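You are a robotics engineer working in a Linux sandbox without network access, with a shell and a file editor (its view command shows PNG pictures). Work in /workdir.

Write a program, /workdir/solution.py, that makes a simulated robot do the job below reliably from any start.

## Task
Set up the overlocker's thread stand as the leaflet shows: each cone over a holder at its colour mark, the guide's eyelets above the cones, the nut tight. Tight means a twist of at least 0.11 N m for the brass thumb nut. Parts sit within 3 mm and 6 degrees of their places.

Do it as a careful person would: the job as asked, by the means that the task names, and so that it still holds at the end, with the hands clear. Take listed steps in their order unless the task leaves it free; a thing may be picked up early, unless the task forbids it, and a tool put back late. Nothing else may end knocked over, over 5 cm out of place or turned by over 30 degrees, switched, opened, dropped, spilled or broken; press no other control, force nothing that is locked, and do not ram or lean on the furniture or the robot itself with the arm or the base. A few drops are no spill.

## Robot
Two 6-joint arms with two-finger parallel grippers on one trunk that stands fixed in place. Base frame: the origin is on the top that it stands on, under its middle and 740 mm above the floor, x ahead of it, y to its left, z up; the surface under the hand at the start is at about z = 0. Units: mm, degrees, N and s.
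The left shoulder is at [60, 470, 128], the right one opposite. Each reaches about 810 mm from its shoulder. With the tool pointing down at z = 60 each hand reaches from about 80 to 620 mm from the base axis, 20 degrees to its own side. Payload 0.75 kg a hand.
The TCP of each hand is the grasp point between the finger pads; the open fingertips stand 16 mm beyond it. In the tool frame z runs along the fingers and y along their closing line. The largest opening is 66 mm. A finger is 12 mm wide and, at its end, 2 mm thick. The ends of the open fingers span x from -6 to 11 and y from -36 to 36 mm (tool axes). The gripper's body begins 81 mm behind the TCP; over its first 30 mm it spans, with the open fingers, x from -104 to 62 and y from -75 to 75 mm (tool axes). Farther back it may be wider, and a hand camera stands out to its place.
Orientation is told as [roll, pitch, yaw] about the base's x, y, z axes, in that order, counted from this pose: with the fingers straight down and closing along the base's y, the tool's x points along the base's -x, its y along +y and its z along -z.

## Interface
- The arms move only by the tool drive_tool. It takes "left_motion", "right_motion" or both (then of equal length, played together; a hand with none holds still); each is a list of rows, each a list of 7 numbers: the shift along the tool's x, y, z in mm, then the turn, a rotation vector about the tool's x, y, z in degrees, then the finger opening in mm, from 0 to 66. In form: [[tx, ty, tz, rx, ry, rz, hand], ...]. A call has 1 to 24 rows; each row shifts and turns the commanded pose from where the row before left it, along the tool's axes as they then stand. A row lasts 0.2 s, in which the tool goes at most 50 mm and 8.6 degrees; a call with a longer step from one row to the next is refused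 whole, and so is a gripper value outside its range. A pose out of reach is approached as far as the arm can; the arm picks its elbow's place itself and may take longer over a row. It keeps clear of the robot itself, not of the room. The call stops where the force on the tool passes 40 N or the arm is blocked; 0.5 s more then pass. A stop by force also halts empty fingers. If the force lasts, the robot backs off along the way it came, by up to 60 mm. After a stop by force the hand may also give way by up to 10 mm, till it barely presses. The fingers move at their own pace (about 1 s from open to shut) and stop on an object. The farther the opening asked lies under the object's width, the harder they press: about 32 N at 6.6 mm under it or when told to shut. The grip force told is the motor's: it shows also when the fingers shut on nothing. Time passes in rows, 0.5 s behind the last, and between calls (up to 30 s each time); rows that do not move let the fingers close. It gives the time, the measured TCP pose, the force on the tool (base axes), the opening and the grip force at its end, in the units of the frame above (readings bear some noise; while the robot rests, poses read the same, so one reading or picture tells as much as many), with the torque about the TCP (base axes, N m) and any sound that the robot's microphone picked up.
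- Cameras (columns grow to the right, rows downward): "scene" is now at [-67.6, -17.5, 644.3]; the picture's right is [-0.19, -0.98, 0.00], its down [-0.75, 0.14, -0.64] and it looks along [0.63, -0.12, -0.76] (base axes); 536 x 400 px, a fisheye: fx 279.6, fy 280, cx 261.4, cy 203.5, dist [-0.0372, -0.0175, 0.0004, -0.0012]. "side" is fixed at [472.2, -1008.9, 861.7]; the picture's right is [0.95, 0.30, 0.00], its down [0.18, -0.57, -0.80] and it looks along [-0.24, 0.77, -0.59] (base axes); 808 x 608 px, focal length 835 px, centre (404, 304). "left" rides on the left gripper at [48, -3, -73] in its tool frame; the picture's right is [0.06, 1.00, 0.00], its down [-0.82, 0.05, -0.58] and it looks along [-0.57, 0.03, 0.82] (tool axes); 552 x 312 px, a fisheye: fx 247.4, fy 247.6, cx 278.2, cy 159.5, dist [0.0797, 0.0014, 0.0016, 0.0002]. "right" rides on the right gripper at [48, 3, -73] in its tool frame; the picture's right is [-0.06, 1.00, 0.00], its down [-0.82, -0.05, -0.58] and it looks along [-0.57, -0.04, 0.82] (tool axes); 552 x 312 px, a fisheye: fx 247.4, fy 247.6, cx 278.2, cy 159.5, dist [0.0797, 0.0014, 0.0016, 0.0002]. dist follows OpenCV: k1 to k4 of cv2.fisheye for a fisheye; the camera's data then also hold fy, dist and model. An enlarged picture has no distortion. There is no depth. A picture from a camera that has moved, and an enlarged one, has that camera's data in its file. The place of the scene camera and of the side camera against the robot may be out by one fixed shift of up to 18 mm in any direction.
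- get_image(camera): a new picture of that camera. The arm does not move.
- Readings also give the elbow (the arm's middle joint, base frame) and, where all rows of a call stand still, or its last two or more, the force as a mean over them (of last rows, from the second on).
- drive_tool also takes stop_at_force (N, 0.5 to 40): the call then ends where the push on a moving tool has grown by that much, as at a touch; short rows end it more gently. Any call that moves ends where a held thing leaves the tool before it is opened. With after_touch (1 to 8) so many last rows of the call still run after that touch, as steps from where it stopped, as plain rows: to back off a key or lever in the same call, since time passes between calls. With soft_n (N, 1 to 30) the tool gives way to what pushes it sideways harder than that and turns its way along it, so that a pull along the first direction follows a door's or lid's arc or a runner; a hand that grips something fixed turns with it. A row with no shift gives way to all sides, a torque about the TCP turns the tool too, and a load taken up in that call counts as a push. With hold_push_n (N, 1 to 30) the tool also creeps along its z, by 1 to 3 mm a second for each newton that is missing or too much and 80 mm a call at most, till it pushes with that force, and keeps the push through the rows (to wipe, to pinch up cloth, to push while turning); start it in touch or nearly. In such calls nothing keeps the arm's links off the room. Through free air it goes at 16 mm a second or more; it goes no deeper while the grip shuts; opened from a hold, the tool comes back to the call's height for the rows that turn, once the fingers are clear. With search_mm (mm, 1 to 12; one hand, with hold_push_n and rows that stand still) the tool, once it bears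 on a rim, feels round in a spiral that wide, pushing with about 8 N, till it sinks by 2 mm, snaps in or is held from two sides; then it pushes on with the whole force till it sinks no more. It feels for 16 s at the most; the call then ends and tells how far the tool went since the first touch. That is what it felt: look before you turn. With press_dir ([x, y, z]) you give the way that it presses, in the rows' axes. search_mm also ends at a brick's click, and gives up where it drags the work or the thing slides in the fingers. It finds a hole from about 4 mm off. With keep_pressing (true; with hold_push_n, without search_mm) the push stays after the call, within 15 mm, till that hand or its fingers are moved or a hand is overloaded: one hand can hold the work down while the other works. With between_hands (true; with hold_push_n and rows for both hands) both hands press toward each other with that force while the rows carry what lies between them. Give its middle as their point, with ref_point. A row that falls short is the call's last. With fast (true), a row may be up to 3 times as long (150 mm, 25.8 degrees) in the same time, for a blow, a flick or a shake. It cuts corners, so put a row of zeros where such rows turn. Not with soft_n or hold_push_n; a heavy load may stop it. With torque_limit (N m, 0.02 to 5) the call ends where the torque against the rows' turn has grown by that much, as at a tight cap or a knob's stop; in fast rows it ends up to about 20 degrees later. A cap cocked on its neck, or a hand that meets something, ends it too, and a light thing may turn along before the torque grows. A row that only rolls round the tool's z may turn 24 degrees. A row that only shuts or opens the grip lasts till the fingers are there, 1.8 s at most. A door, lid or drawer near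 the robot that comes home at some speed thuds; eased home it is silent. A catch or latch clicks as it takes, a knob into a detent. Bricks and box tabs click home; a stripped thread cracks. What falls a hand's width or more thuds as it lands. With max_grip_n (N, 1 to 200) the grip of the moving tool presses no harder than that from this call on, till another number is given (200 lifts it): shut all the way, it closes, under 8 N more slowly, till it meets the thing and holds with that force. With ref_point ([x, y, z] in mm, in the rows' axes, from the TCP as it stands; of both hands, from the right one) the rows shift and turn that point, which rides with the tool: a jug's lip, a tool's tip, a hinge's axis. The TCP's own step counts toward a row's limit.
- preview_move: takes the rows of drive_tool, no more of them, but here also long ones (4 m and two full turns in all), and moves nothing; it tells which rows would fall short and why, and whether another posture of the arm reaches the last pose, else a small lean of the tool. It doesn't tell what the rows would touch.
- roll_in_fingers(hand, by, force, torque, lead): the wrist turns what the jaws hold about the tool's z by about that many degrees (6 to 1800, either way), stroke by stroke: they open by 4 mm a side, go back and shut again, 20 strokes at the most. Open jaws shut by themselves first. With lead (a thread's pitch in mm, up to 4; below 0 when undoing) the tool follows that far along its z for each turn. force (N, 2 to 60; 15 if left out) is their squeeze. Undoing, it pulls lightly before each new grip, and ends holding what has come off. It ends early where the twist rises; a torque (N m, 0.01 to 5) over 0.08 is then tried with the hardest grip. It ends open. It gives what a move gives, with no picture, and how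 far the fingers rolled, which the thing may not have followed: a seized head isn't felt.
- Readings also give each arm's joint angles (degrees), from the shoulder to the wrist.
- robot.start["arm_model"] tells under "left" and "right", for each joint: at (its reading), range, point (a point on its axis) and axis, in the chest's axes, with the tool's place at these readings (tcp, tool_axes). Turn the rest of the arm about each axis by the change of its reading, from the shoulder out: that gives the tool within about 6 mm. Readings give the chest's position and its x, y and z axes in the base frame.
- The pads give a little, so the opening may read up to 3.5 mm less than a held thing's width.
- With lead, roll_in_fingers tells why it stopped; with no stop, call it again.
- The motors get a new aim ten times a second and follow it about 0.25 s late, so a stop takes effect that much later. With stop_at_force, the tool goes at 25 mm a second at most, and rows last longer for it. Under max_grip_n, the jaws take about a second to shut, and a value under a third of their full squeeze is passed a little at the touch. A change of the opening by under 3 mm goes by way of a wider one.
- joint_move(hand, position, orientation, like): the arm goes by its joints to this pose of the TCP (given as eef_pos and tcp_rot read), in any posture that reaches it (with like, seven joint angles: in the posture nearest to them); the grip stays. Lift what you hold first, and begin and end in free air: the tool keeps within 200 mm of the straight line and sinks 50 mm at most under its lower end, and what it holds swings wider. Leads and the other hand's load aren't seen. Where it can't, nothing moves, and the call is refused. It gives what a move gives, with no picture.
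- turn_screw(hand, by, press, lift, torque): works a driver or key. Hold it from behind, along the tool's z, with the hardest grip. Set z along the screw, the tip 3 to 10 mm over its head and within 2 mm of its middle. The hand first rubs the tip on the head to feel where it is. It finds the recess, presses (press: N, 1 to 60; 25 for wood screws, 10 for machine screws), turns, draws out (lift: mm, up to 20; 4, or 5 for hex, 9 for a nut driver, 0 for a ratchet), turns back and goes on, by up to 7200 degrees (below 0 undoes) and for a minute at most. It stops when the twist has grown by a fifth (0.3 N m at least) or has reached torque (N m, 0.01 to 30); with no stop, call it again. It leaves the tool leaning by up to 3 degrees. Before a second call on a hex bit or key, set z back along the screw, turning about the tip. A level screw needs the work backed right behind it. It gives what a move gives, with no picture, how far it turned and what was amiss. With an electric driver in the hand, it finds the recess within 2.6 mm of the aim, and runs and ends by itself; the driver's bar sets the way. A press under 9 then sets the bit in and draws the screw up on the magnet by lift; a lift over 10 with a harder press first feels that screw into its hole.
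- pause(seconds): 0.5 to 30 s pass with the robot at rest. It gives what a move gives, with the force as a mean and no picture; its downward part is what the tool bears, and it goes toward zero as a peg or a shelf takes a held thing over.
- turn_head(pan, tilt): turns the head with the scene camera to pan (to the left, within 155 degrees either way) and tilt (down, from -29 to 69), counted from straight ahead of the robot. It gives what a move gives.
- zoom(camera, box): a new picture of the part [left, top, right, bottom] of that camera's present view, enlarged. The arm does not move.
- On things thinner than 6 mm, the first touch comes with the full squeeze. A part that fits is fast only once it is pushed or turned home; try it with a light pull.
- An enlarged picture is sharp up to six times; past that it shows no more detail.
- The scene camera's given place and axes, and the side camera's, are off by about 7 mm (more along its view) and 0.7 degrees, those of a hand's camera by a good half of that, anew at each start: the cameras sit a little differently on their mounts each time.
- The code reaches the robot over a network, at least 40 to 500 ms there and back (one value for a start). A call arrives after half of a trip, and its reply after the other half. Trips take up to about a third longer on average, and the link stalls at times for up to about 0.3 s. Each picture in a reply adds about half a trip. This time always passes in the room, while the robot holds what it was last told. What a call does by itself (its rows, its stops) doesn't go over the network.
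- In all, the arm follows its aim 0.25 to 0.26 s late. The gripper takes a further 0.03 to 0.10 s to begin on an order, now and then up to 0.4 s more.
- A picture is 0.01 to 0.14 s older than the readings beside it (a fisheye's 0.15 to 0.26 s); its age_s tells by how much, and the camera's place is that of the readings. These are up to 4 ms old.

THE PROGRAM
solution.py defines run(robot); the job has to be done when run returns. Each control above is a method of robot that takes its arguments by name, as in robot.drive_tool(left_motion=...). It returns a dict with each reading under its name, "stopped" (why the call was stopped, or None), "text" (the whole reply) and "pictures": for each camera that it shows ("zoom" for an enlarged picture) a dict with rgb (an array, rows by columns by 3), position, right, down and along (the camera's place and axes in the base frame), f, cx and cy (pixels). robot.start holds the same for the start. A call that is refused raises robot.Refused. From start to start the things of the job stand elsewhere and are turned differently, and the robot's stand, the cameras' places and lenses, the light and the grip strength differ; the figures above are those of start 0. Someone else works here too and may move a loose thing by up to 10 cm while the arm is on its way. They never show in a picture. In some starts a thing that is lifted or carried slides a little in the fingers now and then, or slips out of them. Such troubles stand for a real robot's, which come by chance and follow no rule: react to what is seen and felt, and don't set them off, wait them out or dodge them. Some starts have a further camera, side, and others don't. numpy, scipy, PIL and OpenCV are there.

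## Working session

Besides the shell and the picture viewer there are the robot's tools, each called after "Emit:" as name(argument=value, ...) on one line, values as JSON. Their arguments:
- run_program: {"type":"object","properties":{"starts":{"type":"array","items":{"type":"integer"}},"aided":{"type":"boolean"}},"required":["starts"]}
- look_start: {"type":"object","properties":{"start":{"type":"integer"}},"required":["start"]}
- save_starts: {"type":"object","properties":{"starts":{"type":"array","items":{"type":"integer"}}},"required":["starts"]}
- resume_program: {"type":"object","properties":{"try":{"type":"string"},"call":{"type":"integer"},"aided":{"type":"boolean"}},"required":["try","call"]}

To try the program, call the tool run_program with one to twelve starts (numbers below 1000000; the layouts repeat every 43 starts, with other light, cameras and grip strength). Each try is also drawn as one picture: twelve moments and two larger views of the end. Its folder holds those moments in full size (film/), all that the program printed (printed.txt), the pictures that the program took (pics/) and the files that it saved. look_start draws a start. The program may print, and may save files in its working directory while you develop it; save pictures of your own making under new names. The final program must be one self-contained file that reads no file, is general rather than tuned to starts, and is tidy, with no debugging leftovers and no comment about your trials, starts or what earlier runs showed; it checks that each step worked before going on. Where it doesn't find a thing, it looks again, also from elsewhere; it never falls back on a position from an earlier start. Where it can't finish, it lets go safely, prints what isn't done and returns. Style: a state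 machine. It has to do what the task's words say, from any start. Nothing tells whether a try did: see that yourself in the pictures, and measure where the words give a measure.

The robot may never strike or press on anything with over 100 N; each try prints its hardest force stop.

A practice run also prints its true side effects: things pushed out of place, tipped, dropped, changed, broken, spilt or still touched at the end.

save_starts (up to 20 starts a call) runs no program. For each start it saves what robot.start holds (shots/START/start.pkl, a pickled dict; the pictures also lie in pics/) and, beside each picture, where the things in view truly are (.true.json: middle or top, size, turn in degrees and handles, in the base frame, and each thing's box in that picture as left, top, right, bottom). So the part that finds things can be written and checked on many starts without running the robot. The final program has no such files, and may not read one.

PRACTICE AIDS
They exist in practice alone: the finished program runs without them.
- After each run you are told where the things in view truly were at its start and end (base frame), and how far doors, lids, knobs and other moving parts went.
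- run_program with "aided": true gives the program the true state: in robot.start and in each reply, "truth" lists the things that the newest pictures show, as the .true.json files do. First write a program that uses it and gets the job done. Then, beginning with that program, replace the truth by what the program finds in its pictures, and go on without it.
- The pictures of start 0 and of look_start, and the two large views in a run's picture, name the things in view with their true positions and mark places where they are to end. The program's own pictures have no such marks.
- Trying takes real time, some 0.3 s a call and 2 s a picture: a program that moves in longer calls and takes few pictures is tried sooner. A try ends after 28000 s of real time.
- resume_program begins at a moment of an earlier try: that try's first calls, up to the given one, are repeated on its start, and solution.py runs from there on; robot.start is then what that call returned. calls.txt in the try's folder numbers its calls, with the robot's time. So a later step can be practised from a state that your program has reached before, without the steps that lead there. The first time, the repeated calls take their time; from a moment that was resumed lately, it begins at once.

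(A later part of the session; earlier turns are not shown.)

```bash
cd /workdir && ls && cat build.sh && wc -l src/*.py x/*.py
```

```text
P1.pkl
PF.pkl
PF2.pkl
S.pkl
al.py
build.sh
bundle.py
dev.py
ed.py
lint.py
lv.py
mont.py
pics
resume.txt
rough.py
rp.py
runs
shots
solution.py
src
src_old1
src_old2
src_old3
src_old4
start0
t1.py
t10.py
t11.py
t12.py
t13.py
t2.py
t20.py
t21.py
t22.py
t23.py
t24.py
t3.py
t30.py
t31.py
t32.py
t33.py
t4.py
t40.py
t41.py
t42.py
t5.py
t50.py
t51.py
t6.py
t7.py
t8.py
t9.py
truth.py
v
x
xlib.py
#!/bin/bash
# build.sh [experiment.py]: concatenates the sources (and an experiment that overrides run)
cd /workdir; cat src/*.py $@ > solution.py; python3 -c "import ast;ast.parse(open('solution.py').read())"
   112 src/a_base.py
   342 src/b_vision.py
   264 src/c_parts.py
    86 src/d_chain.py
   289 src/e_arm.py
   207 src/f_head.py
    73 src/g_hand.py
   296 src/h_plan.py
   147 src/i_scene.py
   531 src/j_job.py
    23 x/common.py
    20 x/drift.py
    25 x/drop.py
     7 x/fix.py
     5 x/fixup.py
    11 x/fric.py
    89 x/harness.py
   483 x/i_job_025.py
    53 x/ins1.py
    14 x/map1.py
    17 x/nut1.py
    10 x/nut2.py
    16 x/nut3.py
    15 x/nut4.py
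     7 x/nut5.py
    21 x/nut6.py
    21 x/nut7.py
     6 x/nutlib.py
    17 x/self1.py
    19 x/self2.py
    31 x/sysid.py
    16 x/sysid2.py
    26 x/under.py
  3299 total
```

```bash
cd /workdir && cat src/a_base.py src/b_vision.py src/c_parts.py
```

```text
"""Sets up an overlocker's thread stand: holders, cones, two masts, the guide and the nut.

The head camera maps the table. The hand cameras then measure, by fitting edge models of the
parts to their pictures, where a part lies, how it sits in the fingers and where its seat is.
Poses are 4x4 matrices; units are mm, degrees and N.
"""
import collections
import contextlib
import itertools
import math

import cv2
import numpy as np
from scipy.spatial import ConvexHull
from scipy.spatial.transform import Rotation

# ---------------------------------------------------------------------------------- geometry

X_AXIS, Y_AXIS, UP = np.eye(3)
TOOL_DOWN = np.diag([-1.0, 1.0, -1.0])


def vec(*values):
    return np.array(values, float)


def norm(v):
    return float(np.linalg.norm(v))


def unit(v):
    return v / np.maximum(np.linalg.norm(v, axis=-1, keepdims=True), 1e-9)


def wrap(angle, period=360.0):
    return (angle + period / 2) % period - period / 2


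def rot(rotvec):
    return Rotation.from_rotvec(rotvec, degrees=True).as_matrix()


def rotvec(matrix):
    return Rotation.from_matrix(matrix[:3, :3]).as_rotvec(degrees=True)


def pose(position=(0, 0, 0), rotation=np.eye(3)):
    out = np.eye(4)
    out[:3, :3], out[:3, 3] = rotation, position
    return out


def upright(x, y, z=0.0, yaw=0.0):
    return pose((x, y, z), rot(UP * yaw))


def inv(p):
    return pose(-p[:3, :3].T @ p[:3, 3], p[:3, :3].T)


def apply(p, points):
    return np.asarray(points, float) @ p[:3, :3].T + p[:3, 3]


def twist(x):
    """The pose of a shift x[:3] and a rotation vector x[3:]."""
    return pose(x[:3], rot(x[3:]))


def twists(rows):
    """Many twists at once; columns left out are zero."""
    rows = np.pad(rows, ((0, 0), (0, 6 - rows.shape[1])))
    out = np.tile(np.eye(4), (len(rows), 1, 1))
    out[:, :3, :3], out[:, :3, 3] = rot(rows[:, 3:]), rows[:, :3]
    return out


def untwist(p):
    return np.r_[p[:3, 3], rotvec(p)]


def shifted(p, by):
    return pose(p[:3, 3] + by, p[:3, :3])


def backed(tool, distance):
    return tool @ pose((0, 0, -distance))


def heading(v):
    return math.degrees(math.atan2(v[1], v[0]))


def yaw_of(p):
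    return heading(p[:3, 0])


def apart(p, q):
    """The horizontal distance between two poses."""
    return norm((p - q)[:2, 3])


def level(angle):
    """The horizontal unit vector of a heading."""
    return vec(math.cos(math.radians(angle)), math.sin(math.radians(angle)), 0)


def tool_rotation(yaw, lean=0.0):
    """Fingers down, the camera looking toward the heading yaw, the tips swung that way by lean."""
    return rot(UP * yaw) @ rot(-Y_AXIS * lean) @ TOOL_DOWN


# ------------------------------------------------------------------------------------ vision

BRIGHT, EITHER, DARK = 1, 0, -1     # how the inner side of an edge looks against the outer


class View:
    """A picture with its lens. Its frame has x to the right, y down and z along the view."""

    def __init__(self, picture):
        self.rgb = np.asarray(picture["rgb"], np.float32)
        self.size = vec(self.rgb.shape[1], self.rgb.shape[0])
        self.f = vec(picture["f"], picture.get("fy", picture["f"]))
        self.dist = picture["dist"] if picture.get("model") == "fisheye" else None
        self.centre = vec(picture["cx"], picture["cy"]) - 0.5
        axes = np.array([picture["right"], picture["down"], picture["along"]], float).T
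        self.pose = pose(picture["position"], Rotation.from_matrix(axes).as_matrix())
        self.tones = cv2.GaussianBlur(self.rgb, (0, 0), 0.7) + 24.0

    def _bend(self, angle):
        return angle * (1 + sum(k * angle ** (2 * i + 2) for i, k in enumerate(self.dist)))

    def project(self, points):
        flat, depth = points[..., :2], points[..., 2:]
        if self.dist is None:
            return self.centre + self.f * flat / np.maximum(depth, 1e-3)
        radius = np.maximum(np.linalg.norm(flat, axis=-1, keepdims=True), 1e-9)
        angle = np.minimum(np.arctan2(radius, depth), 1.45)
        return self.centre + self.f * flat / radius * self._bend(angle)

    def rays(self, pixels):
        flat = (np.asarray(pixels, float) - self.centre) / self.f
        if self.dist is not None:
            radius = np.maximum(np.linalg.norm(flat, axis=-1, keepdims=True), 1e-9)
            table = np.linspace(0, 1.4, 1400)
            flat = flat / radius * np.tan(np.interp(radius, self._bend(table), table))
        return unit(np.concatenate([flat, np.ones_like(flat[..., :1])], -1))

    def contains(self, pixels, border=3.0):
        inside = np.all((pixels > border) & (pixels < self.size - 1 - border), axis=-1)
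        if self.dist is not None:
            inside &= np.linalg.norm(pixels - self.centre, axis=-1) < 0.5 * self.size[0] - border
        return inside

    @staticmethod
    def sample(image, pixels):
        grid = pixels.reshape(-1, pixels.shape[-2], 2).astype(np.float32)
        out = cv2.remap(image, grid, None, cv2.INTER_LINEAR, borderMode=cv2.BORDER_REPLICATE)
        return out.reshape(pixels.shape[:-1] + image.shape[2:])


class Shape:
    """The visible edges of a rigid part, and the convex solids with which it hides things."""

    def __init__(self, step=2.0):
        self.step = step
        self.straight = []      # point, tangent, normal a, normal b, rounding, tone, crease, weight
        self.lathes = []
        self.solids = []        # plane normals and offsets
        self._table = None

    def line(self, a, b, face_a, face_b, rounding=0.0, tone=EITHER, crease=True, weight=1.0):
        a, b = np.array(a, float), np.array(b, float)
        count = max(2, round(norm(b - a) / self.step - 0.26))
        for t in (np.arange(count) + 0.5) / count:
            self.straight.append(np.r_[a + t * (b - a), unit(b - a), face_a, face_b,
                                       rounding, tone, crease, weight])

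    def rectangle(self, centre, size, tone, weight=1.0):
        """The outline of a mark or a hole on a face that looks up."""
        for side, along, half, span in ((X_AXIS, Y_AXIS, size[0] / 2, size[1] / 2),
                                        (Y_AXIS, X_AXIS, size[1] / 2, size[0] / 2)):
            for out in (side, -side):
                middle, reach = np.array(centre, float) + out * half, along * (span - 0.5)
                self.line(middle - reach, middle + reach, UP, UP + 1e-3 * out, 0, tone, True, weight)

    def box(self, centre, size, rounding=0.0, tone=EITHER, crease=False, weight=1.0, foot=True):
        centre, half = np.array(centre, float), np.array(size, float) / 2
        axes = np.eye(3)
        self.solid(np.r_[axes, -axes], np.r_[centre + half, half - centre])
        for i, j, k in ((2, 0, 1), (2, 1, 0), (0, 1, 2)):
            for si, sj in itertools.product((1, -1), repeat=2):
                if weight and (foot or i != 2 or si > 0):
                    a, b = si * axes[i], sj * axes[j]
                    middle = centre + a * (half[i] - rounding) + b * (half[j] - rounding)
                    reach = axes[k] * (half[k] - max(rounding, 0.5))
                    self.line(middle - reach, middle + reach, a, b, rounding, tone, crease, weight)

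    def lathe(self, profile, at=(0, 0), tone=EITHER, creases=None, weight=1.0, solid=True):
        """A convex body of revolution: (radius, height) from the foot up.

        creases gives, for a corner of the profile, the tone of the face over it against the one
        under it."""
        profile, at = np.array(profile, float), vec(*at, 0)
        along = np.diff(profile, axis=0)
        normals = np.r_[[[0, -1]], unit(np.c_[along[:, 1], -along[:, 0]]), [[0, 1]]]
        if weight:
            self.lathes.append((profile, normals, at, tone, creases or {}, weight))
        if solid:
            ring = np.array([level(a) for a in range(0, 360, 20)])
            planes = [[-UP, UP]] + [ring * n[0] + UP * n[1] for n in normals[1:-1]]
            offsets = [[-profile[0, 1], profile[-1, 1]]]
            offsets += [np.full(len(ring), n @ p) for n, p in zip(normals[1:-1], profile)]
            planes = np.concatenate(planes)
            self.solid(planes, np.concatenate(offsets) + planes @ at)

    def circle(self, centre, radius, tone, weight=1.0):
        """The rim of a hole or a spot on a face that looks up."""
        count = max(12, round(2 * math.pi * radius / self.step - 0.26))
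        for angle in np.arange(count) * 360 / count:
            out = level(angle)
            self.straight.append(np.r_[centre + radius * out, np.cross(UP, out), UP,
                                       UP + 1e-3 * out, 0, tone, True, weight])

    def hull(self, points):
        planes = np.unique(ConvexHull(points).equations.round(5), axis=0)
        self.solid(planes[:, :3], -planes[:, 3])

    def solid(self, normals, offsets):
        self.solids.append((np.array(normals, float), np.array(offsets, float)))

    def add(self, other, shift=(0, 0, 0), edges=True):
        shift = np.array(shift, float)
        self.solids += [(n, d + n @ shift) for n, d in other.solids]
        if edges:
            self.straight += [np.r_[row[:3] + shift, row[3:]] for row in other.straight]
            self.lathes += [(p, n, at + shift, *rest) for p, n, at, *rest in other.lathes]
        self._table = None
        return self

    def edges(self, eye):
        """Rows of point, tangent, outward direction, tone and weight (0 where no edge shows)."""
        rows = [self._straight_edges(eye)] if self.straight else []
        for lathe in self.lathes:
            rows += self._lathe_edges(eye, *lathe)
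        return np.concatenate(rows)

    def _straight_edges(self, eye):
        if self._table is None:
            self._table = np.array(self.straight)
        point, tangent, a, b, rest = np.split(self._table, [3, 6, 9, 12], axis=1)
        rounding, tone, crease, weight = rest.T
        sight = unit(eye - point)
        sees_a, sees_b = np.sum(sight * a, 1) > 0, np.sum(sight * b, 1) > 0
        outline = sees_a != sees_b
        across = unit(np.cross(tangent, sight))
        across *= np.sign(np.sum(across * (a + b), 1))[:, None]
        out = np.where(outline[:, None], across, unit(b - a))
        point = point + rounding[:, None] * np.where(outline[:, None], across, unit(a + b))
        facing = np.minimum(np.sum(sight * a, 1), np.sum(sight * b, 1)) > 0.15
        tone = np.where(outline | (np.sum(a * b, 1) > 0.9), tone, EITHER)
        return np.c_[point, tangent, out, tone, weight * (outline | (facing & (crease > 0)))]

    def _lathe_edges(self, eye, profile, normals, at, tone, creases, weight):
        eye, rows = eye - at, []
        for i, (radius, height) in enumerate(profile):
            angles = np.linspace(0, 2 * np.pi, max(12, round(6.3 * radius / self.step)), False)
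            ring = np.c_[np.cos(angles), np.sin(angles), 0 * angles]
            point = radius * ring + height * UP
            under, over = (ring * n[0] + UP * n[1] for n in normals[i:i + 2])
            sight = unit(eye - point)
            low, high = np.sum(sight * under, 1), np.sum(sight * over, 1)
            outline = (low > 0) != (high > 0)
            crease = (low > 0.05) & (high > 0.05) & (i in creases)
            rows.append(np.c_[point + at, np.cross(UP, ring),
                              np.where(outline[:, None], under + over, under - over),
                              np.where(outline, tone, creases.get(i, EITHER)),
                              weight * (outline | crease)])
        for low, high, (out, up) in zip(profile, profile[1:], normals[1:]):
            cosine = (out * low[0] - up * (eye[2] - low[1])) / (out * norm(eye[:2]) + 1e-9)
            count = max(1, round(norm(high - low) / self.step - 0.26))
            line = low + np.outer((np.arange(count) + 0.5) / count, high - low)
            for side in (1, -1):
                ring = level(heading(eye) + side * math.degrees(math.acos(np.clip(cosine, -1, 1))))
                rest = np.r_[out * UP - up * ring, out * ring + up * UP, tone,
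                             weight * (abs(cosine) < 0.99)]
                rows.append(np.c_[np.outer(line[:, 0], ring) + np.outer(line[:, 1], UP) + at,
                                  np.tile(rest, (count, 1))])
        return rows

    def hides(self, eye, points, margin):
        """Which points lie behind this shape, grown by margin, for an eye (all in its frame)."""
        hidden = np.zeros(len(points), bool)
        for normals, offsets in self.solids:
            start = normals @ eye - offsets - margin
            rate = (points - eye) @ normals.T
            cross = -start / np.where(np.abs(rate) < 1e-9, 1e-9, rate)
            enter = np.where(rate < 0, cross, 0).max(1)
            leave = np.where(rate >= 0, cross, 1).min(1)
            hidden |= enter < np.minimum(leave, 1)
        return hidden


class Posed(Shape):
    """A shape at a pose in another frame."""

    def __init__(self, shape, at):
        super().__init__()
        self.shape, self.at = shape, at
        for normals, offsets in shape.solids:
            normals = normals @ at[:3, :3].T
            self.solid(normals, offsets + normals @ at[:3, 3])

    def edges(self, eye):
        rows, turn = self.shape.edges(apply(inv(self.at), eye)), self.at[:3, :3].T
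        return np.c_[apply(self.at, rows[:, :3]), rows[:, 3:6] @ turn, rows[:, 6:9] @ turn, rows[:, 9:]]


class Silhouette(Shape):
    """A shape that hides all that is in line with it, even what lies before it."""

    def hides(self, eye, points, margin):
        return super().hides(eye, eye + 4 * (points - eye), margin + 1.5)


class Fit:
    """A fitted pose, with the share of the expected edges that the pictures show there."""

    def __init__(self, where, support=0.0, count=0, information=None):
        self.pose, self.support, self.count, self.information = where, support, count, information


def visible_edges(shape, where, covers, margin):
    """The edges of a shape at a pose in the camera's frame, less those hidden by the covers."""
    eye = inv(where)[:3, 3]
    rows = shape.edges(eye)
    index = np.flatnonzero(rows[:, 10] > 0)
    rows = rows[index]
    lifted = rows[:, :3] + 0.4 * unit(rows[:, 6:9]) + 1.5 * unit(eye - rows[:, :3])
    shown = ~shape.hides(eye, lifted, -0.1)
    points = apply(where, rows[:, :3])
    for cover, at in covers:
        back = inv(at)
        shown &= ~cover.hides(back[:3, 3], apply(back, points), margin)
    shown &= points[:, 2] > 15
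    return rows[shown], index[shown]


def image_edges(view, rows, where):
    """Pixel, outward normal and tangent in a view of each edge sample."""
    pixel = view.project(apply(where, rows[:, :3]))
    tangent = unit(view.project(apply(where, rows[:, :3] + 0.1 * rows[:, 3:6])) - pixel)
    normal = np.c_[-tangent[:, 1], tangent[:, 0]]
    out = view.project(apply(where, rows[:, :3] + 0.1 * unit(rows[:, 6:9]))) - pixel
    return pixel, normal * np.where(np.sum(normal * out, 1) < 0, -1, 1)[:, None], tangent


def edge_strength(step, tone):
< truncated lines 360-408 >
...int, plane))] * scale[:, None]
            weight = trust / (1 + (miss / width) ** 2) ** 2 / max(1.0, reach / 3) ** 2
            information = slope.T @ (slope * weight[:, None]) + prior
            pull = slope.T @ (weight * miss) + prior @ untwist(inv(guess) @ where)
            where = where @ twist(-np.linalg.solve(information, pull))
    close = np.abs(miss) < np.clip(focal / 500, 0.9, 1.5)
    support = np.sum((np.minimum(strength / 0.03, 1) * worth)[close]) / expected
    return Fit(where, float(support), int(close.sum()), information)


def search(shape, views, candidates, covers=(), blur=1.5, keep=3, apart=3.0):
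    """The best few of many nearby poses in the camera's frame, by the edges under their outline."""
    candidates = np.asarray(candidates)
    middle = candidates[len(candidates) // 2]
    rows, _ = visible_edges(shape, middle, covers, 2.0)
    if len(rows) < 8:
        return []
    rows = rows[::1 + len(rows) // 220]
    points = np.einsum("cij,nj->cni", candidates[:, :3, :3], rows[:, :3]) + candidates[:, None, :3, 3]
    score = np.zeros(len(candidates))
    for view in views:
        _, normal, _ = image_edges(view, rows, middle)
        soft = np.log(cv2.GaussianBlur(view.tones, (0, 0), blur))
        pixels, reach = view.project(points), 1.2 * blur * normal
        step = view.sample(soft, pixels + reach) - view.sample(soft, pixels - reach)
        strength = edge_strength(step, rows[:, 9])
        score += (strength / (strength + 0.25) * view.contains(pixels)) @ rows[:, 10]
    best = []
    for i in np.argsort(-score)[:400]:
        if all(np.abs(points[i] - points[j]).max() > apart for j in best):
            best.append(i)
            if len(best) == keep:
                break
    return list(candidates[best])


def grid(*spans):
    """All combinations of offsets, for (half range, step) pairs."""
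    return np.array(list(itertools.product(
        *(np.arange(-round(half / step), round(half / step) + 1) * step for half, step in spans))))


def sliding(span, step, turn=0.0, turn_step=1.0):
    """The twists of a thing that is slid and turned on the table."""
    return grid((span, step), (span, step), (0, 1), (0, 1), (0, 1), (turn, turn_step))


# --------------------------------------------------------------------------------- the parts
# The stand's frame lies on the table under the socket, x away from the robot and y to its left.
# A part's frame lies under its middle and is turned like the stand's once the part is in place.

PLATE_TOP, SOCKET_TOP, PIN_TOP = 16.0, 38.0, 76.0
PLATE_MIDDLE, PLATE_SIZE = vec(-42.6, 0, PLATE_TOP / 2), vec(124.5, 329.3, PLATE_TOP)
PIN_X, MARK_X, PIN_YS = -60.0, -98.0, (117.0, 39.0, -39.0, -117.0)
RACK_TOP, RACK_FLOOR, RACK_HOLE_Y = 22.0, 4.0, 35.0
LOWER_SHOULDER, LOWER_TOP = 90.0, 110.0
UPPER_SHOULDER, UPPER_TENON, UPPER_TOP = 70.0, 83.0, 99.0
GUIDE_TOP, NUT_TOP, HOLDER_TOP, CONE_TOP = 14.0, 12.0, 40.0, 110.0
THREAD_LENGTH = 5.0     # the nut drops onto the stud till it is this far over the guide


def plate_shape():
    shape = Shape(2.5)
    shape.box(PLATE_MIDDLE, PLATE_SIZE, 3, BRIGHT)
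    for y in PIN_YS:
        shape.rectangle((MARK_X, y, PLATE_TOP + 0.3), (9, 40), DARK)
        shape.lathe([(3, PLATE_TOP), (3, PIN_TOP - 2), (2.1, PIN_TOP)], (PIN_X, y), DARK, weight=0.5)
    for y in (150, -150):
        shape.circle(vec(7, y, PLATE_TOP + 0.3), 3.7, DARK)
    shape.box((0, 0, (SOCKET_TOP + PLATE_TOP) / 2), (26, 31.7, SOCKET_TOP - PLATE_TOP), 2,
              weight=0.3, foot=False)
    shape.rectangle((0, 0, SOCKET_TOP), (12.7, 18.7), DARK)
    return shape


def rack_shape():
    shape = Shape(2)
    shape.box((0, 0, RACK_TOP / 2), (50, 130, RACK_TOP), 2, crease=True)
    return shape


def leaflet_shape():
    """The leaflet's board on its easel; the frame lies at the middle of its lower edge."""
    shape, face = Shape(5), unit(vec(-265, 0, 148))
    corners = [(0, 210.5, 1), (0, -210.5, 1), (148, -210.5, 265), (148, 210.5, 265)]
    for a, b, out in zip(corners, np.roll(corners, -1, 0), (-UP, -Y_AXIS, UP, Y_AXIS)):
        shape.line(a, b, face, face + 1e-3 * out, 0, BRIGHT)
    shape.hull(corners + [(190, 210.5, 0), (190, -210.5, 0)])
    return shape


def holder_shape():
    shape = Shape(1.5)
    shape.lathe([(23, 0), (23, 14), (18, HOLDER_TOP)], creases={2: BRIGHT})
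    shape.circle(vec(0, 0, HOLDER_TOP), 3.5, DARK)
    return shape


def cone_shape():
    shape = Shape(2)
    shape.lathe([(29.2, 0), (28.3, 6.3)])
    shape.lathe([(29.25, 6.3), (21, 97.8)], creases={1: EITHER})
    shape.lathe([(13, 97.8), (11, CONE_TOP)], creases={1: BRIGHT})
    shape.circle(vec(0, 0, CONE_TOP), 7.9, DARK)
    return shape


def lower_shape():
    shape = Shape(1)
    shape.box((0, 0, LOWER_SHOULDER / 2), (12, 18, LOWER_SHOULDER), crease=True)
    shape.box((0, 0, (LOWER_SHOULDER + LOWER_TOP - 1) / 2), (6, 12, LOWER_TOP - 1 - LOWER_SHOULDER),
              crease=True, foot=False)
    shape.rectangle((0, 0, LOWER_TOP), (4, 10), EITHER)
    return shape


def upper_shape():
    shape = Shape(1)
    shape.box((0, 0, UPPER_SHOULDER / 2), (11.8, 17.8, UPPER_SHOULDER), 0.8, crease=True)
    shape.box((0, 0, (UPPER_SHOULDER + UPPER_TENON - 1) / 2), (6, 12, UPPER_TENON - 1 - UPPER_SHOULDER),
              crease=True, foot=False)
    shape.lathe([(2.5, UPPER_TENON), (2.5, UPPER_TOP - 1), (1.5, UPPER_TOP)])
    return shape


def guide_shape():
    shape = Shape(2)
    shape.box((0, 0, GUIDE_TOP / 2), (16, 260, GUIDE_TOP), 2)
    shape.rectangle((0, 0, GUIDE_TOP), (6.7, 12.7), DARK)
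    for y in PIN_YS:
        shape.lathe([(7, 3), (7, 9)], (PIN_X, y), creases={1: EITHER})
        shape.circle(vec(PIN_X, y, 9), 2.8, EITHER)
        shape.box((-30.5, y, 5.3), (44, 5, 4.7))
    return shape


def nut_shape():
    shape = Shape(1)
    shape.lathe([(11, 0), (11.4, 0.4), (11.4, NUT_TOP - 0.4), (11, NUT_TOP)], creases={3: EITHER})
    shape.circle(vec(0, 0, NUT_TOP), 2.75, DARK)
    return shape


def finger_outline(opening):
    """The edges of the fingertips that the hand's own camera sees, in the tool's frame."""
    shape, face = Shape(1.5), unit(vec(48, 0, -80))
    for side in (1, -1):
        for a, b, out in (((7.13, -0.08, 15.96), (-1.5, -0.08, 15.99), (0, -1, 0)),
                          ((-2.0, 0.08, 15.49), (-16.54, 4.12, -25), (-1, -1, 0)),
                          ((7.83, 3.71, 15.66), (13.24, 14.09, -10), (1, 0, 1))):
            a, b = (vec(x, side * (opening / 2 + y), z) for x, y, z in (a, b))
            shape.line(a, b, face, face + 1e-3 * vec(*out) * (1, side, 1), 0, DARK)
    return shape


def finger_solids(opening):
    """What the fingers hide from the hand's own camera."""
    shape = Shape()
    tip = [(x, y, 16) for x in (-2, 8) for y in (0, 3.7)]
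    tip += [(-16.5, 4.1, -25), (13.3, 14.1, -10), (13, 3, -10)]
    tip += [(x, y, -60) for x in (-28, 23) for y in (7, 34)]
    for side in (1, -1):
        for corners in (tip, itertools.product((-20, 19), (6, 50), (-24, -70))):
            shape.hull([(x, side * (opening / 2 + y), z) for x, y, z in corners])
    return shape


# Colours against the plate's white: brightness, red over green and green over blue, as logarithms,
# and how far each may stray.
TINTS = {"white": ((0.0, 0.0, 0.0), (0.25, 0.08, 0.09)),
         "table": ((-0.5, 0.26, 0.33), (0.35, 0.07, 0.11)),
         "beech": ((-0.3, 0.2, 0.34), (0.1, 0.04, 0.08)),
         "grey": ((-0.5, 0.0, -0.03), (0.25, 0.08, 0.12)),
         "brass": ((-0.35, 0.17, 0.75), (0.4, 0.07, 0.22)),
         "yellow": ((-0.25, 0.21, 1.3), (0.4, 0.12, 0.45)),
         "teal": ((-0.5, -0.75, -0.06), (0.4, 0.3, 0.15)),
         "black": ((-1.5, 0.03, -0.02), (0.45, 0.12, 0.14)),
         "red": ((-0.45, 0.95, 0.1), (0.4, 0.3, 0.16))}
THREADS = ("yellow", "teal", "black", "red")


def likeness(colours, white, tint):
    """How much colours are like a tint, from 0 to 1."""
    ratio = np.log((colours + 12) / (white + 12))
    features = np.stack([ratio.max(-1), ratio[..., 0] - ratio[..., 1],
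                         ratio[..., 1] - ratio[..., 2]], -1)
    middle, spread = TINTS[tint]
    return np.exp(-0.5 * np.sum(((features - middle) / spread) ** 2, -1))


class Kind:
    """A sort of thing: its shape, and points of it or beside it with the tint they show."""

    def __init__(self, name, shape, tints, size, period):
        self.name, self.shape, self.size = name, shape, size
        self.period = period        # the turn after which it looks the same; 0 for a round thing
        self.tints = {tint: np.array(points, float) for tint, points in tints.items()}


class PartKind(Kind):
    """A sort of part. It is gripped at the height pinch, where it has these widths along x and y.

    Its foot begins to go into the stand at the height mouth, and comes to rest at the height seat."""

    def __init__(self, name, shape, tints, size, period, pinch, widths, mouth, seat):
        super().__init__(name, shape, tints, size, period)
        self.pinch, self.widths, self.mouth, self.seat = pinch * UP, widths, mouth, seat
        self.points = shape.edges(vec(-500, 0, 500))[:, :3]
        self.outline = self.points[np.unique((self.points / 9).round(), True, axis=0)[1]]
        self.height = self.points[:, 2].max()
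        self.fallen, self.lying, self.spine, self.shifts, self.taper = [], None, None, [], 0.0

    def may_fall(self, lying, tilts, shifts, taper=0.0):
        """Tells its tilt when it lies on its side, the others at which it may come to rest, and
        where else it can be gripped, from the pinch; it narrows upward by taper."""
        long = np.abs(self.points[:, 1]).max()
        self.spine = vec(0, 0, self.height) if lying else vec(0, 2 * long, 0)
        self.lying, self.taper = lying, taper
        self.shifts = [shift * unit(self.spine) for shift in shifts]
        rolls = (0, 90) if self.period == 180 else (0,)
        tilts = [(tilt, roll) for tilt in (0, lying, *tilts) if tilt is not None for roll in rolls]
        self.fallen = [Fallen(self, rot(Y_AXIS * tilt) @ rot(UP * roll)) for tilt, roll in tilts]
        return self

    def width(self, turn):
        """The width between the fingers for a tool that heads so far off the part's x."""
        return self.widths[abs(wrap(turn, 180)) < 45]

    def turns(self):
        """The headings off its x at which the fingers can close on it."""
        return [turn for turn in range(0, 360, 90 if self.period else 15) if self.width(turn)]

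    def resting(self, rotation):
        """Its pose when it is turned so and touches the table, with its middle over the origin."""
        middle = rotation @ vec(0, 0, self.height / 2)
        return pose((*-middle[:2], -(self.points @ rotation[2]).min()), rotation)


class Fallen(Kind):
    """A way in which a dropped part may have come to rest; rest is the pose of the part's frame."""

    def __init__(self, kind, rotation):
        self.rest, spine = kind.resting(rotation), rotation @ kind.spine
        middle, tint = apply(self.rest, UP * kind.height / 2), "new " + next(iter(kind.tints))
        inside = middle + np.outer(np.linspace(-0.38, 0.22, 5), spine)
        aside = (Y_AXIS if kind.lying else rotation[:, 0]) * (0.7 * kind.widths[0] + 11)
        ends = middle + np.outer((1, -1), spine / 2 + 14 * unit(spine))
        period = 360 if kind.period or abs(rotation[2, 2]) < 0.99 else 0
        tints = {tint: inside, "not " + tint: np.r_[inside + aside, inside - aside, ends]}
        super().__init__(kind.name, Posed(kind.shape, self.rest), tints, kind.size, period)


def along_y(ys, x, z):
    return [(x, y, z) for y in ys]


def cone_kind(tint):
    body = [(-10, y, z) for y in (-12, 0, 12) for z in (25, 50, 75)]
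    beside = along_y((-38, 38), 0, 45) + [(-11, 0, 106), (-42, 0, 0)]
    kind = PartKind(tint + " cone", cone_shape(), {tint: body, "not " + tint: beside},
                    66, 0, pinch=84, widths=(45, 45), mouth=PIN_TOP, seat=PLATE_TOP)
    return kind.may_fall(95.2, (75, 115, 52, 27, 138), shifts=(0, -27, -54), taper=0.18)


PLATE = Kind("plate", plate_shape(), {
    "white": [(x, y, 16) for x in (-85, -35, 8) for y in (-155, -80, 25, 80, 155)],
    "table": [(x, y, 0) for x in (-117, 48) for y in (-140, 0, 140)] + along_y((-185, 185), -42, 0)},
    180, 360)
LEAFLET = Kind("leaflet", leaflet_shape(), {
    "white": [(0.56 * z, y, z) for y in (-203, 203) for z in (20, 90, 160, 240)]
    + along_y((-150, -50, 50, 150), 4, 7),
    "table": along_y((-180, -60, 60, 180), -10, 0),
    "not white": [(0.56 * z, y, z) for y in (-232, 232) for z in (160, 240)]}, 250, 360)
HOLDER = PartKind("holder", holder_shape(), {
    "white": [(0, -11, 40), (0, 11, 40), (11, 0, 40), (-11, 0, 40), (-19, 0, 25)],
    "not white": [(0, -32, 20), (0, 32, 20), (34, 0, 40), (-34, 0, 0)]},
    36, 0, pinch=14, widths=(46, 46), mouth=PIN_TOP, seat=PLATE_TOP)
CONES = {tint: cone_kind(tint) for tint in THREADS}
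LOWER = PartKind("lower mast", lower_shape(), {"grey": [(0, 0, z) for z in (40, 60, 80, 100)]},
                 40, 180, pinch=75, widths=(12, 18), mouth=SOCKET_TOP, seat=PLATE_TOP)
UPPER = PartKind("upper mast", upper_shape(), {"black": [(0, 0, z) for z in (30, 45, 60)]},
                 40, 180, pinch=50, widths=(12, 18), mouth=LOWER.seat + LOWER_TOP,
                 seat=LOWER.seat + LOWER_SHOULDER)
GUIDE = PartKind("guide", guide_shape(), {
    "grey": along_y((-120, -85, -50, -18, 18, 50, 85, 120), 0, 11),
    "table": along_y((-80, 0, 80), -26, 0) + along_y((-146, 146), 0, 7)},
    145, 360, pinch=9.5, widths=(16, None), mouth=UPPER.seat + UPPER_TOP,
    seat=UPPER.seat + UPPER_SHOULDER)
NUT = PartKind("nut", nut_shape(), {
    "brass": [(*(6.5 * level(a))[:2], NUT_TOP) for a in range(0, 360, 60)],
    "not brass": [(*(21 * level(a))[:2], 6) for a in range(0, 360, 60)]},
    22, 0, pinch=9.5, widths=(23.6, 23.6), mouth=GUIDE.mouth,
    seat=GUIDE.seat + GUIDE_TOP + THREAD_LENGTH)
HOLDER.may_fall(100.9, (180, 70, 35, 135), shifts=(0, 10), taper=0.38)
LOWER.may_fall(90, (75, 105, 52, 27), shifts=(0, -25, -50))
UPPER.may_fall(90, (75, 105, 52, 27), shifts=(0, -28))
GUIDE.may_fall(None, (20, -20, 45, -45), shifts=(0, 78, -78))
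NUT.may_fall(90, (35,), shifts=(-2.5,))
# What the guide and the nut go onto, with its frame at the tip of the stud.
MATES = {kind: Shape().add(first.shape, UP * (first.seat - kind.mouth))
         .add(second.shape, UP * (second.seat - kind.mouth))
         for kind, first, second in ((GUIDE, LOWER, UPPER), (NUT, UPPER, GUIDE))}
IN_RACK = {LOWER: pose((0, RACK_HOLE_Y, RACK_FLOOR)), UPPER: pose((0, -RACK_HOLE_Y, RACK_FLOOR))}
EMPTY_RACK = rack_shape()
RACK = Kind("rack", rack_shape().add(LOWER.shape, IN_RACK[LOWER][:3, 3])
            .add(UPPER.shape, IN_RACK[UPPER][:3, 3]), {
    "beech": [(x, y, RACK_TOP) for x in (-18, 18) for y in (-55, -10, 10, 55)],
    "not beech": along_y((-40, 0, 40), -36, 0) + along_y((-80, 80), 0, 0),
    "black": [(0, -RACK_HOLE_Y, z) for z in (35, 50, 65)]}, 95, 360)
```

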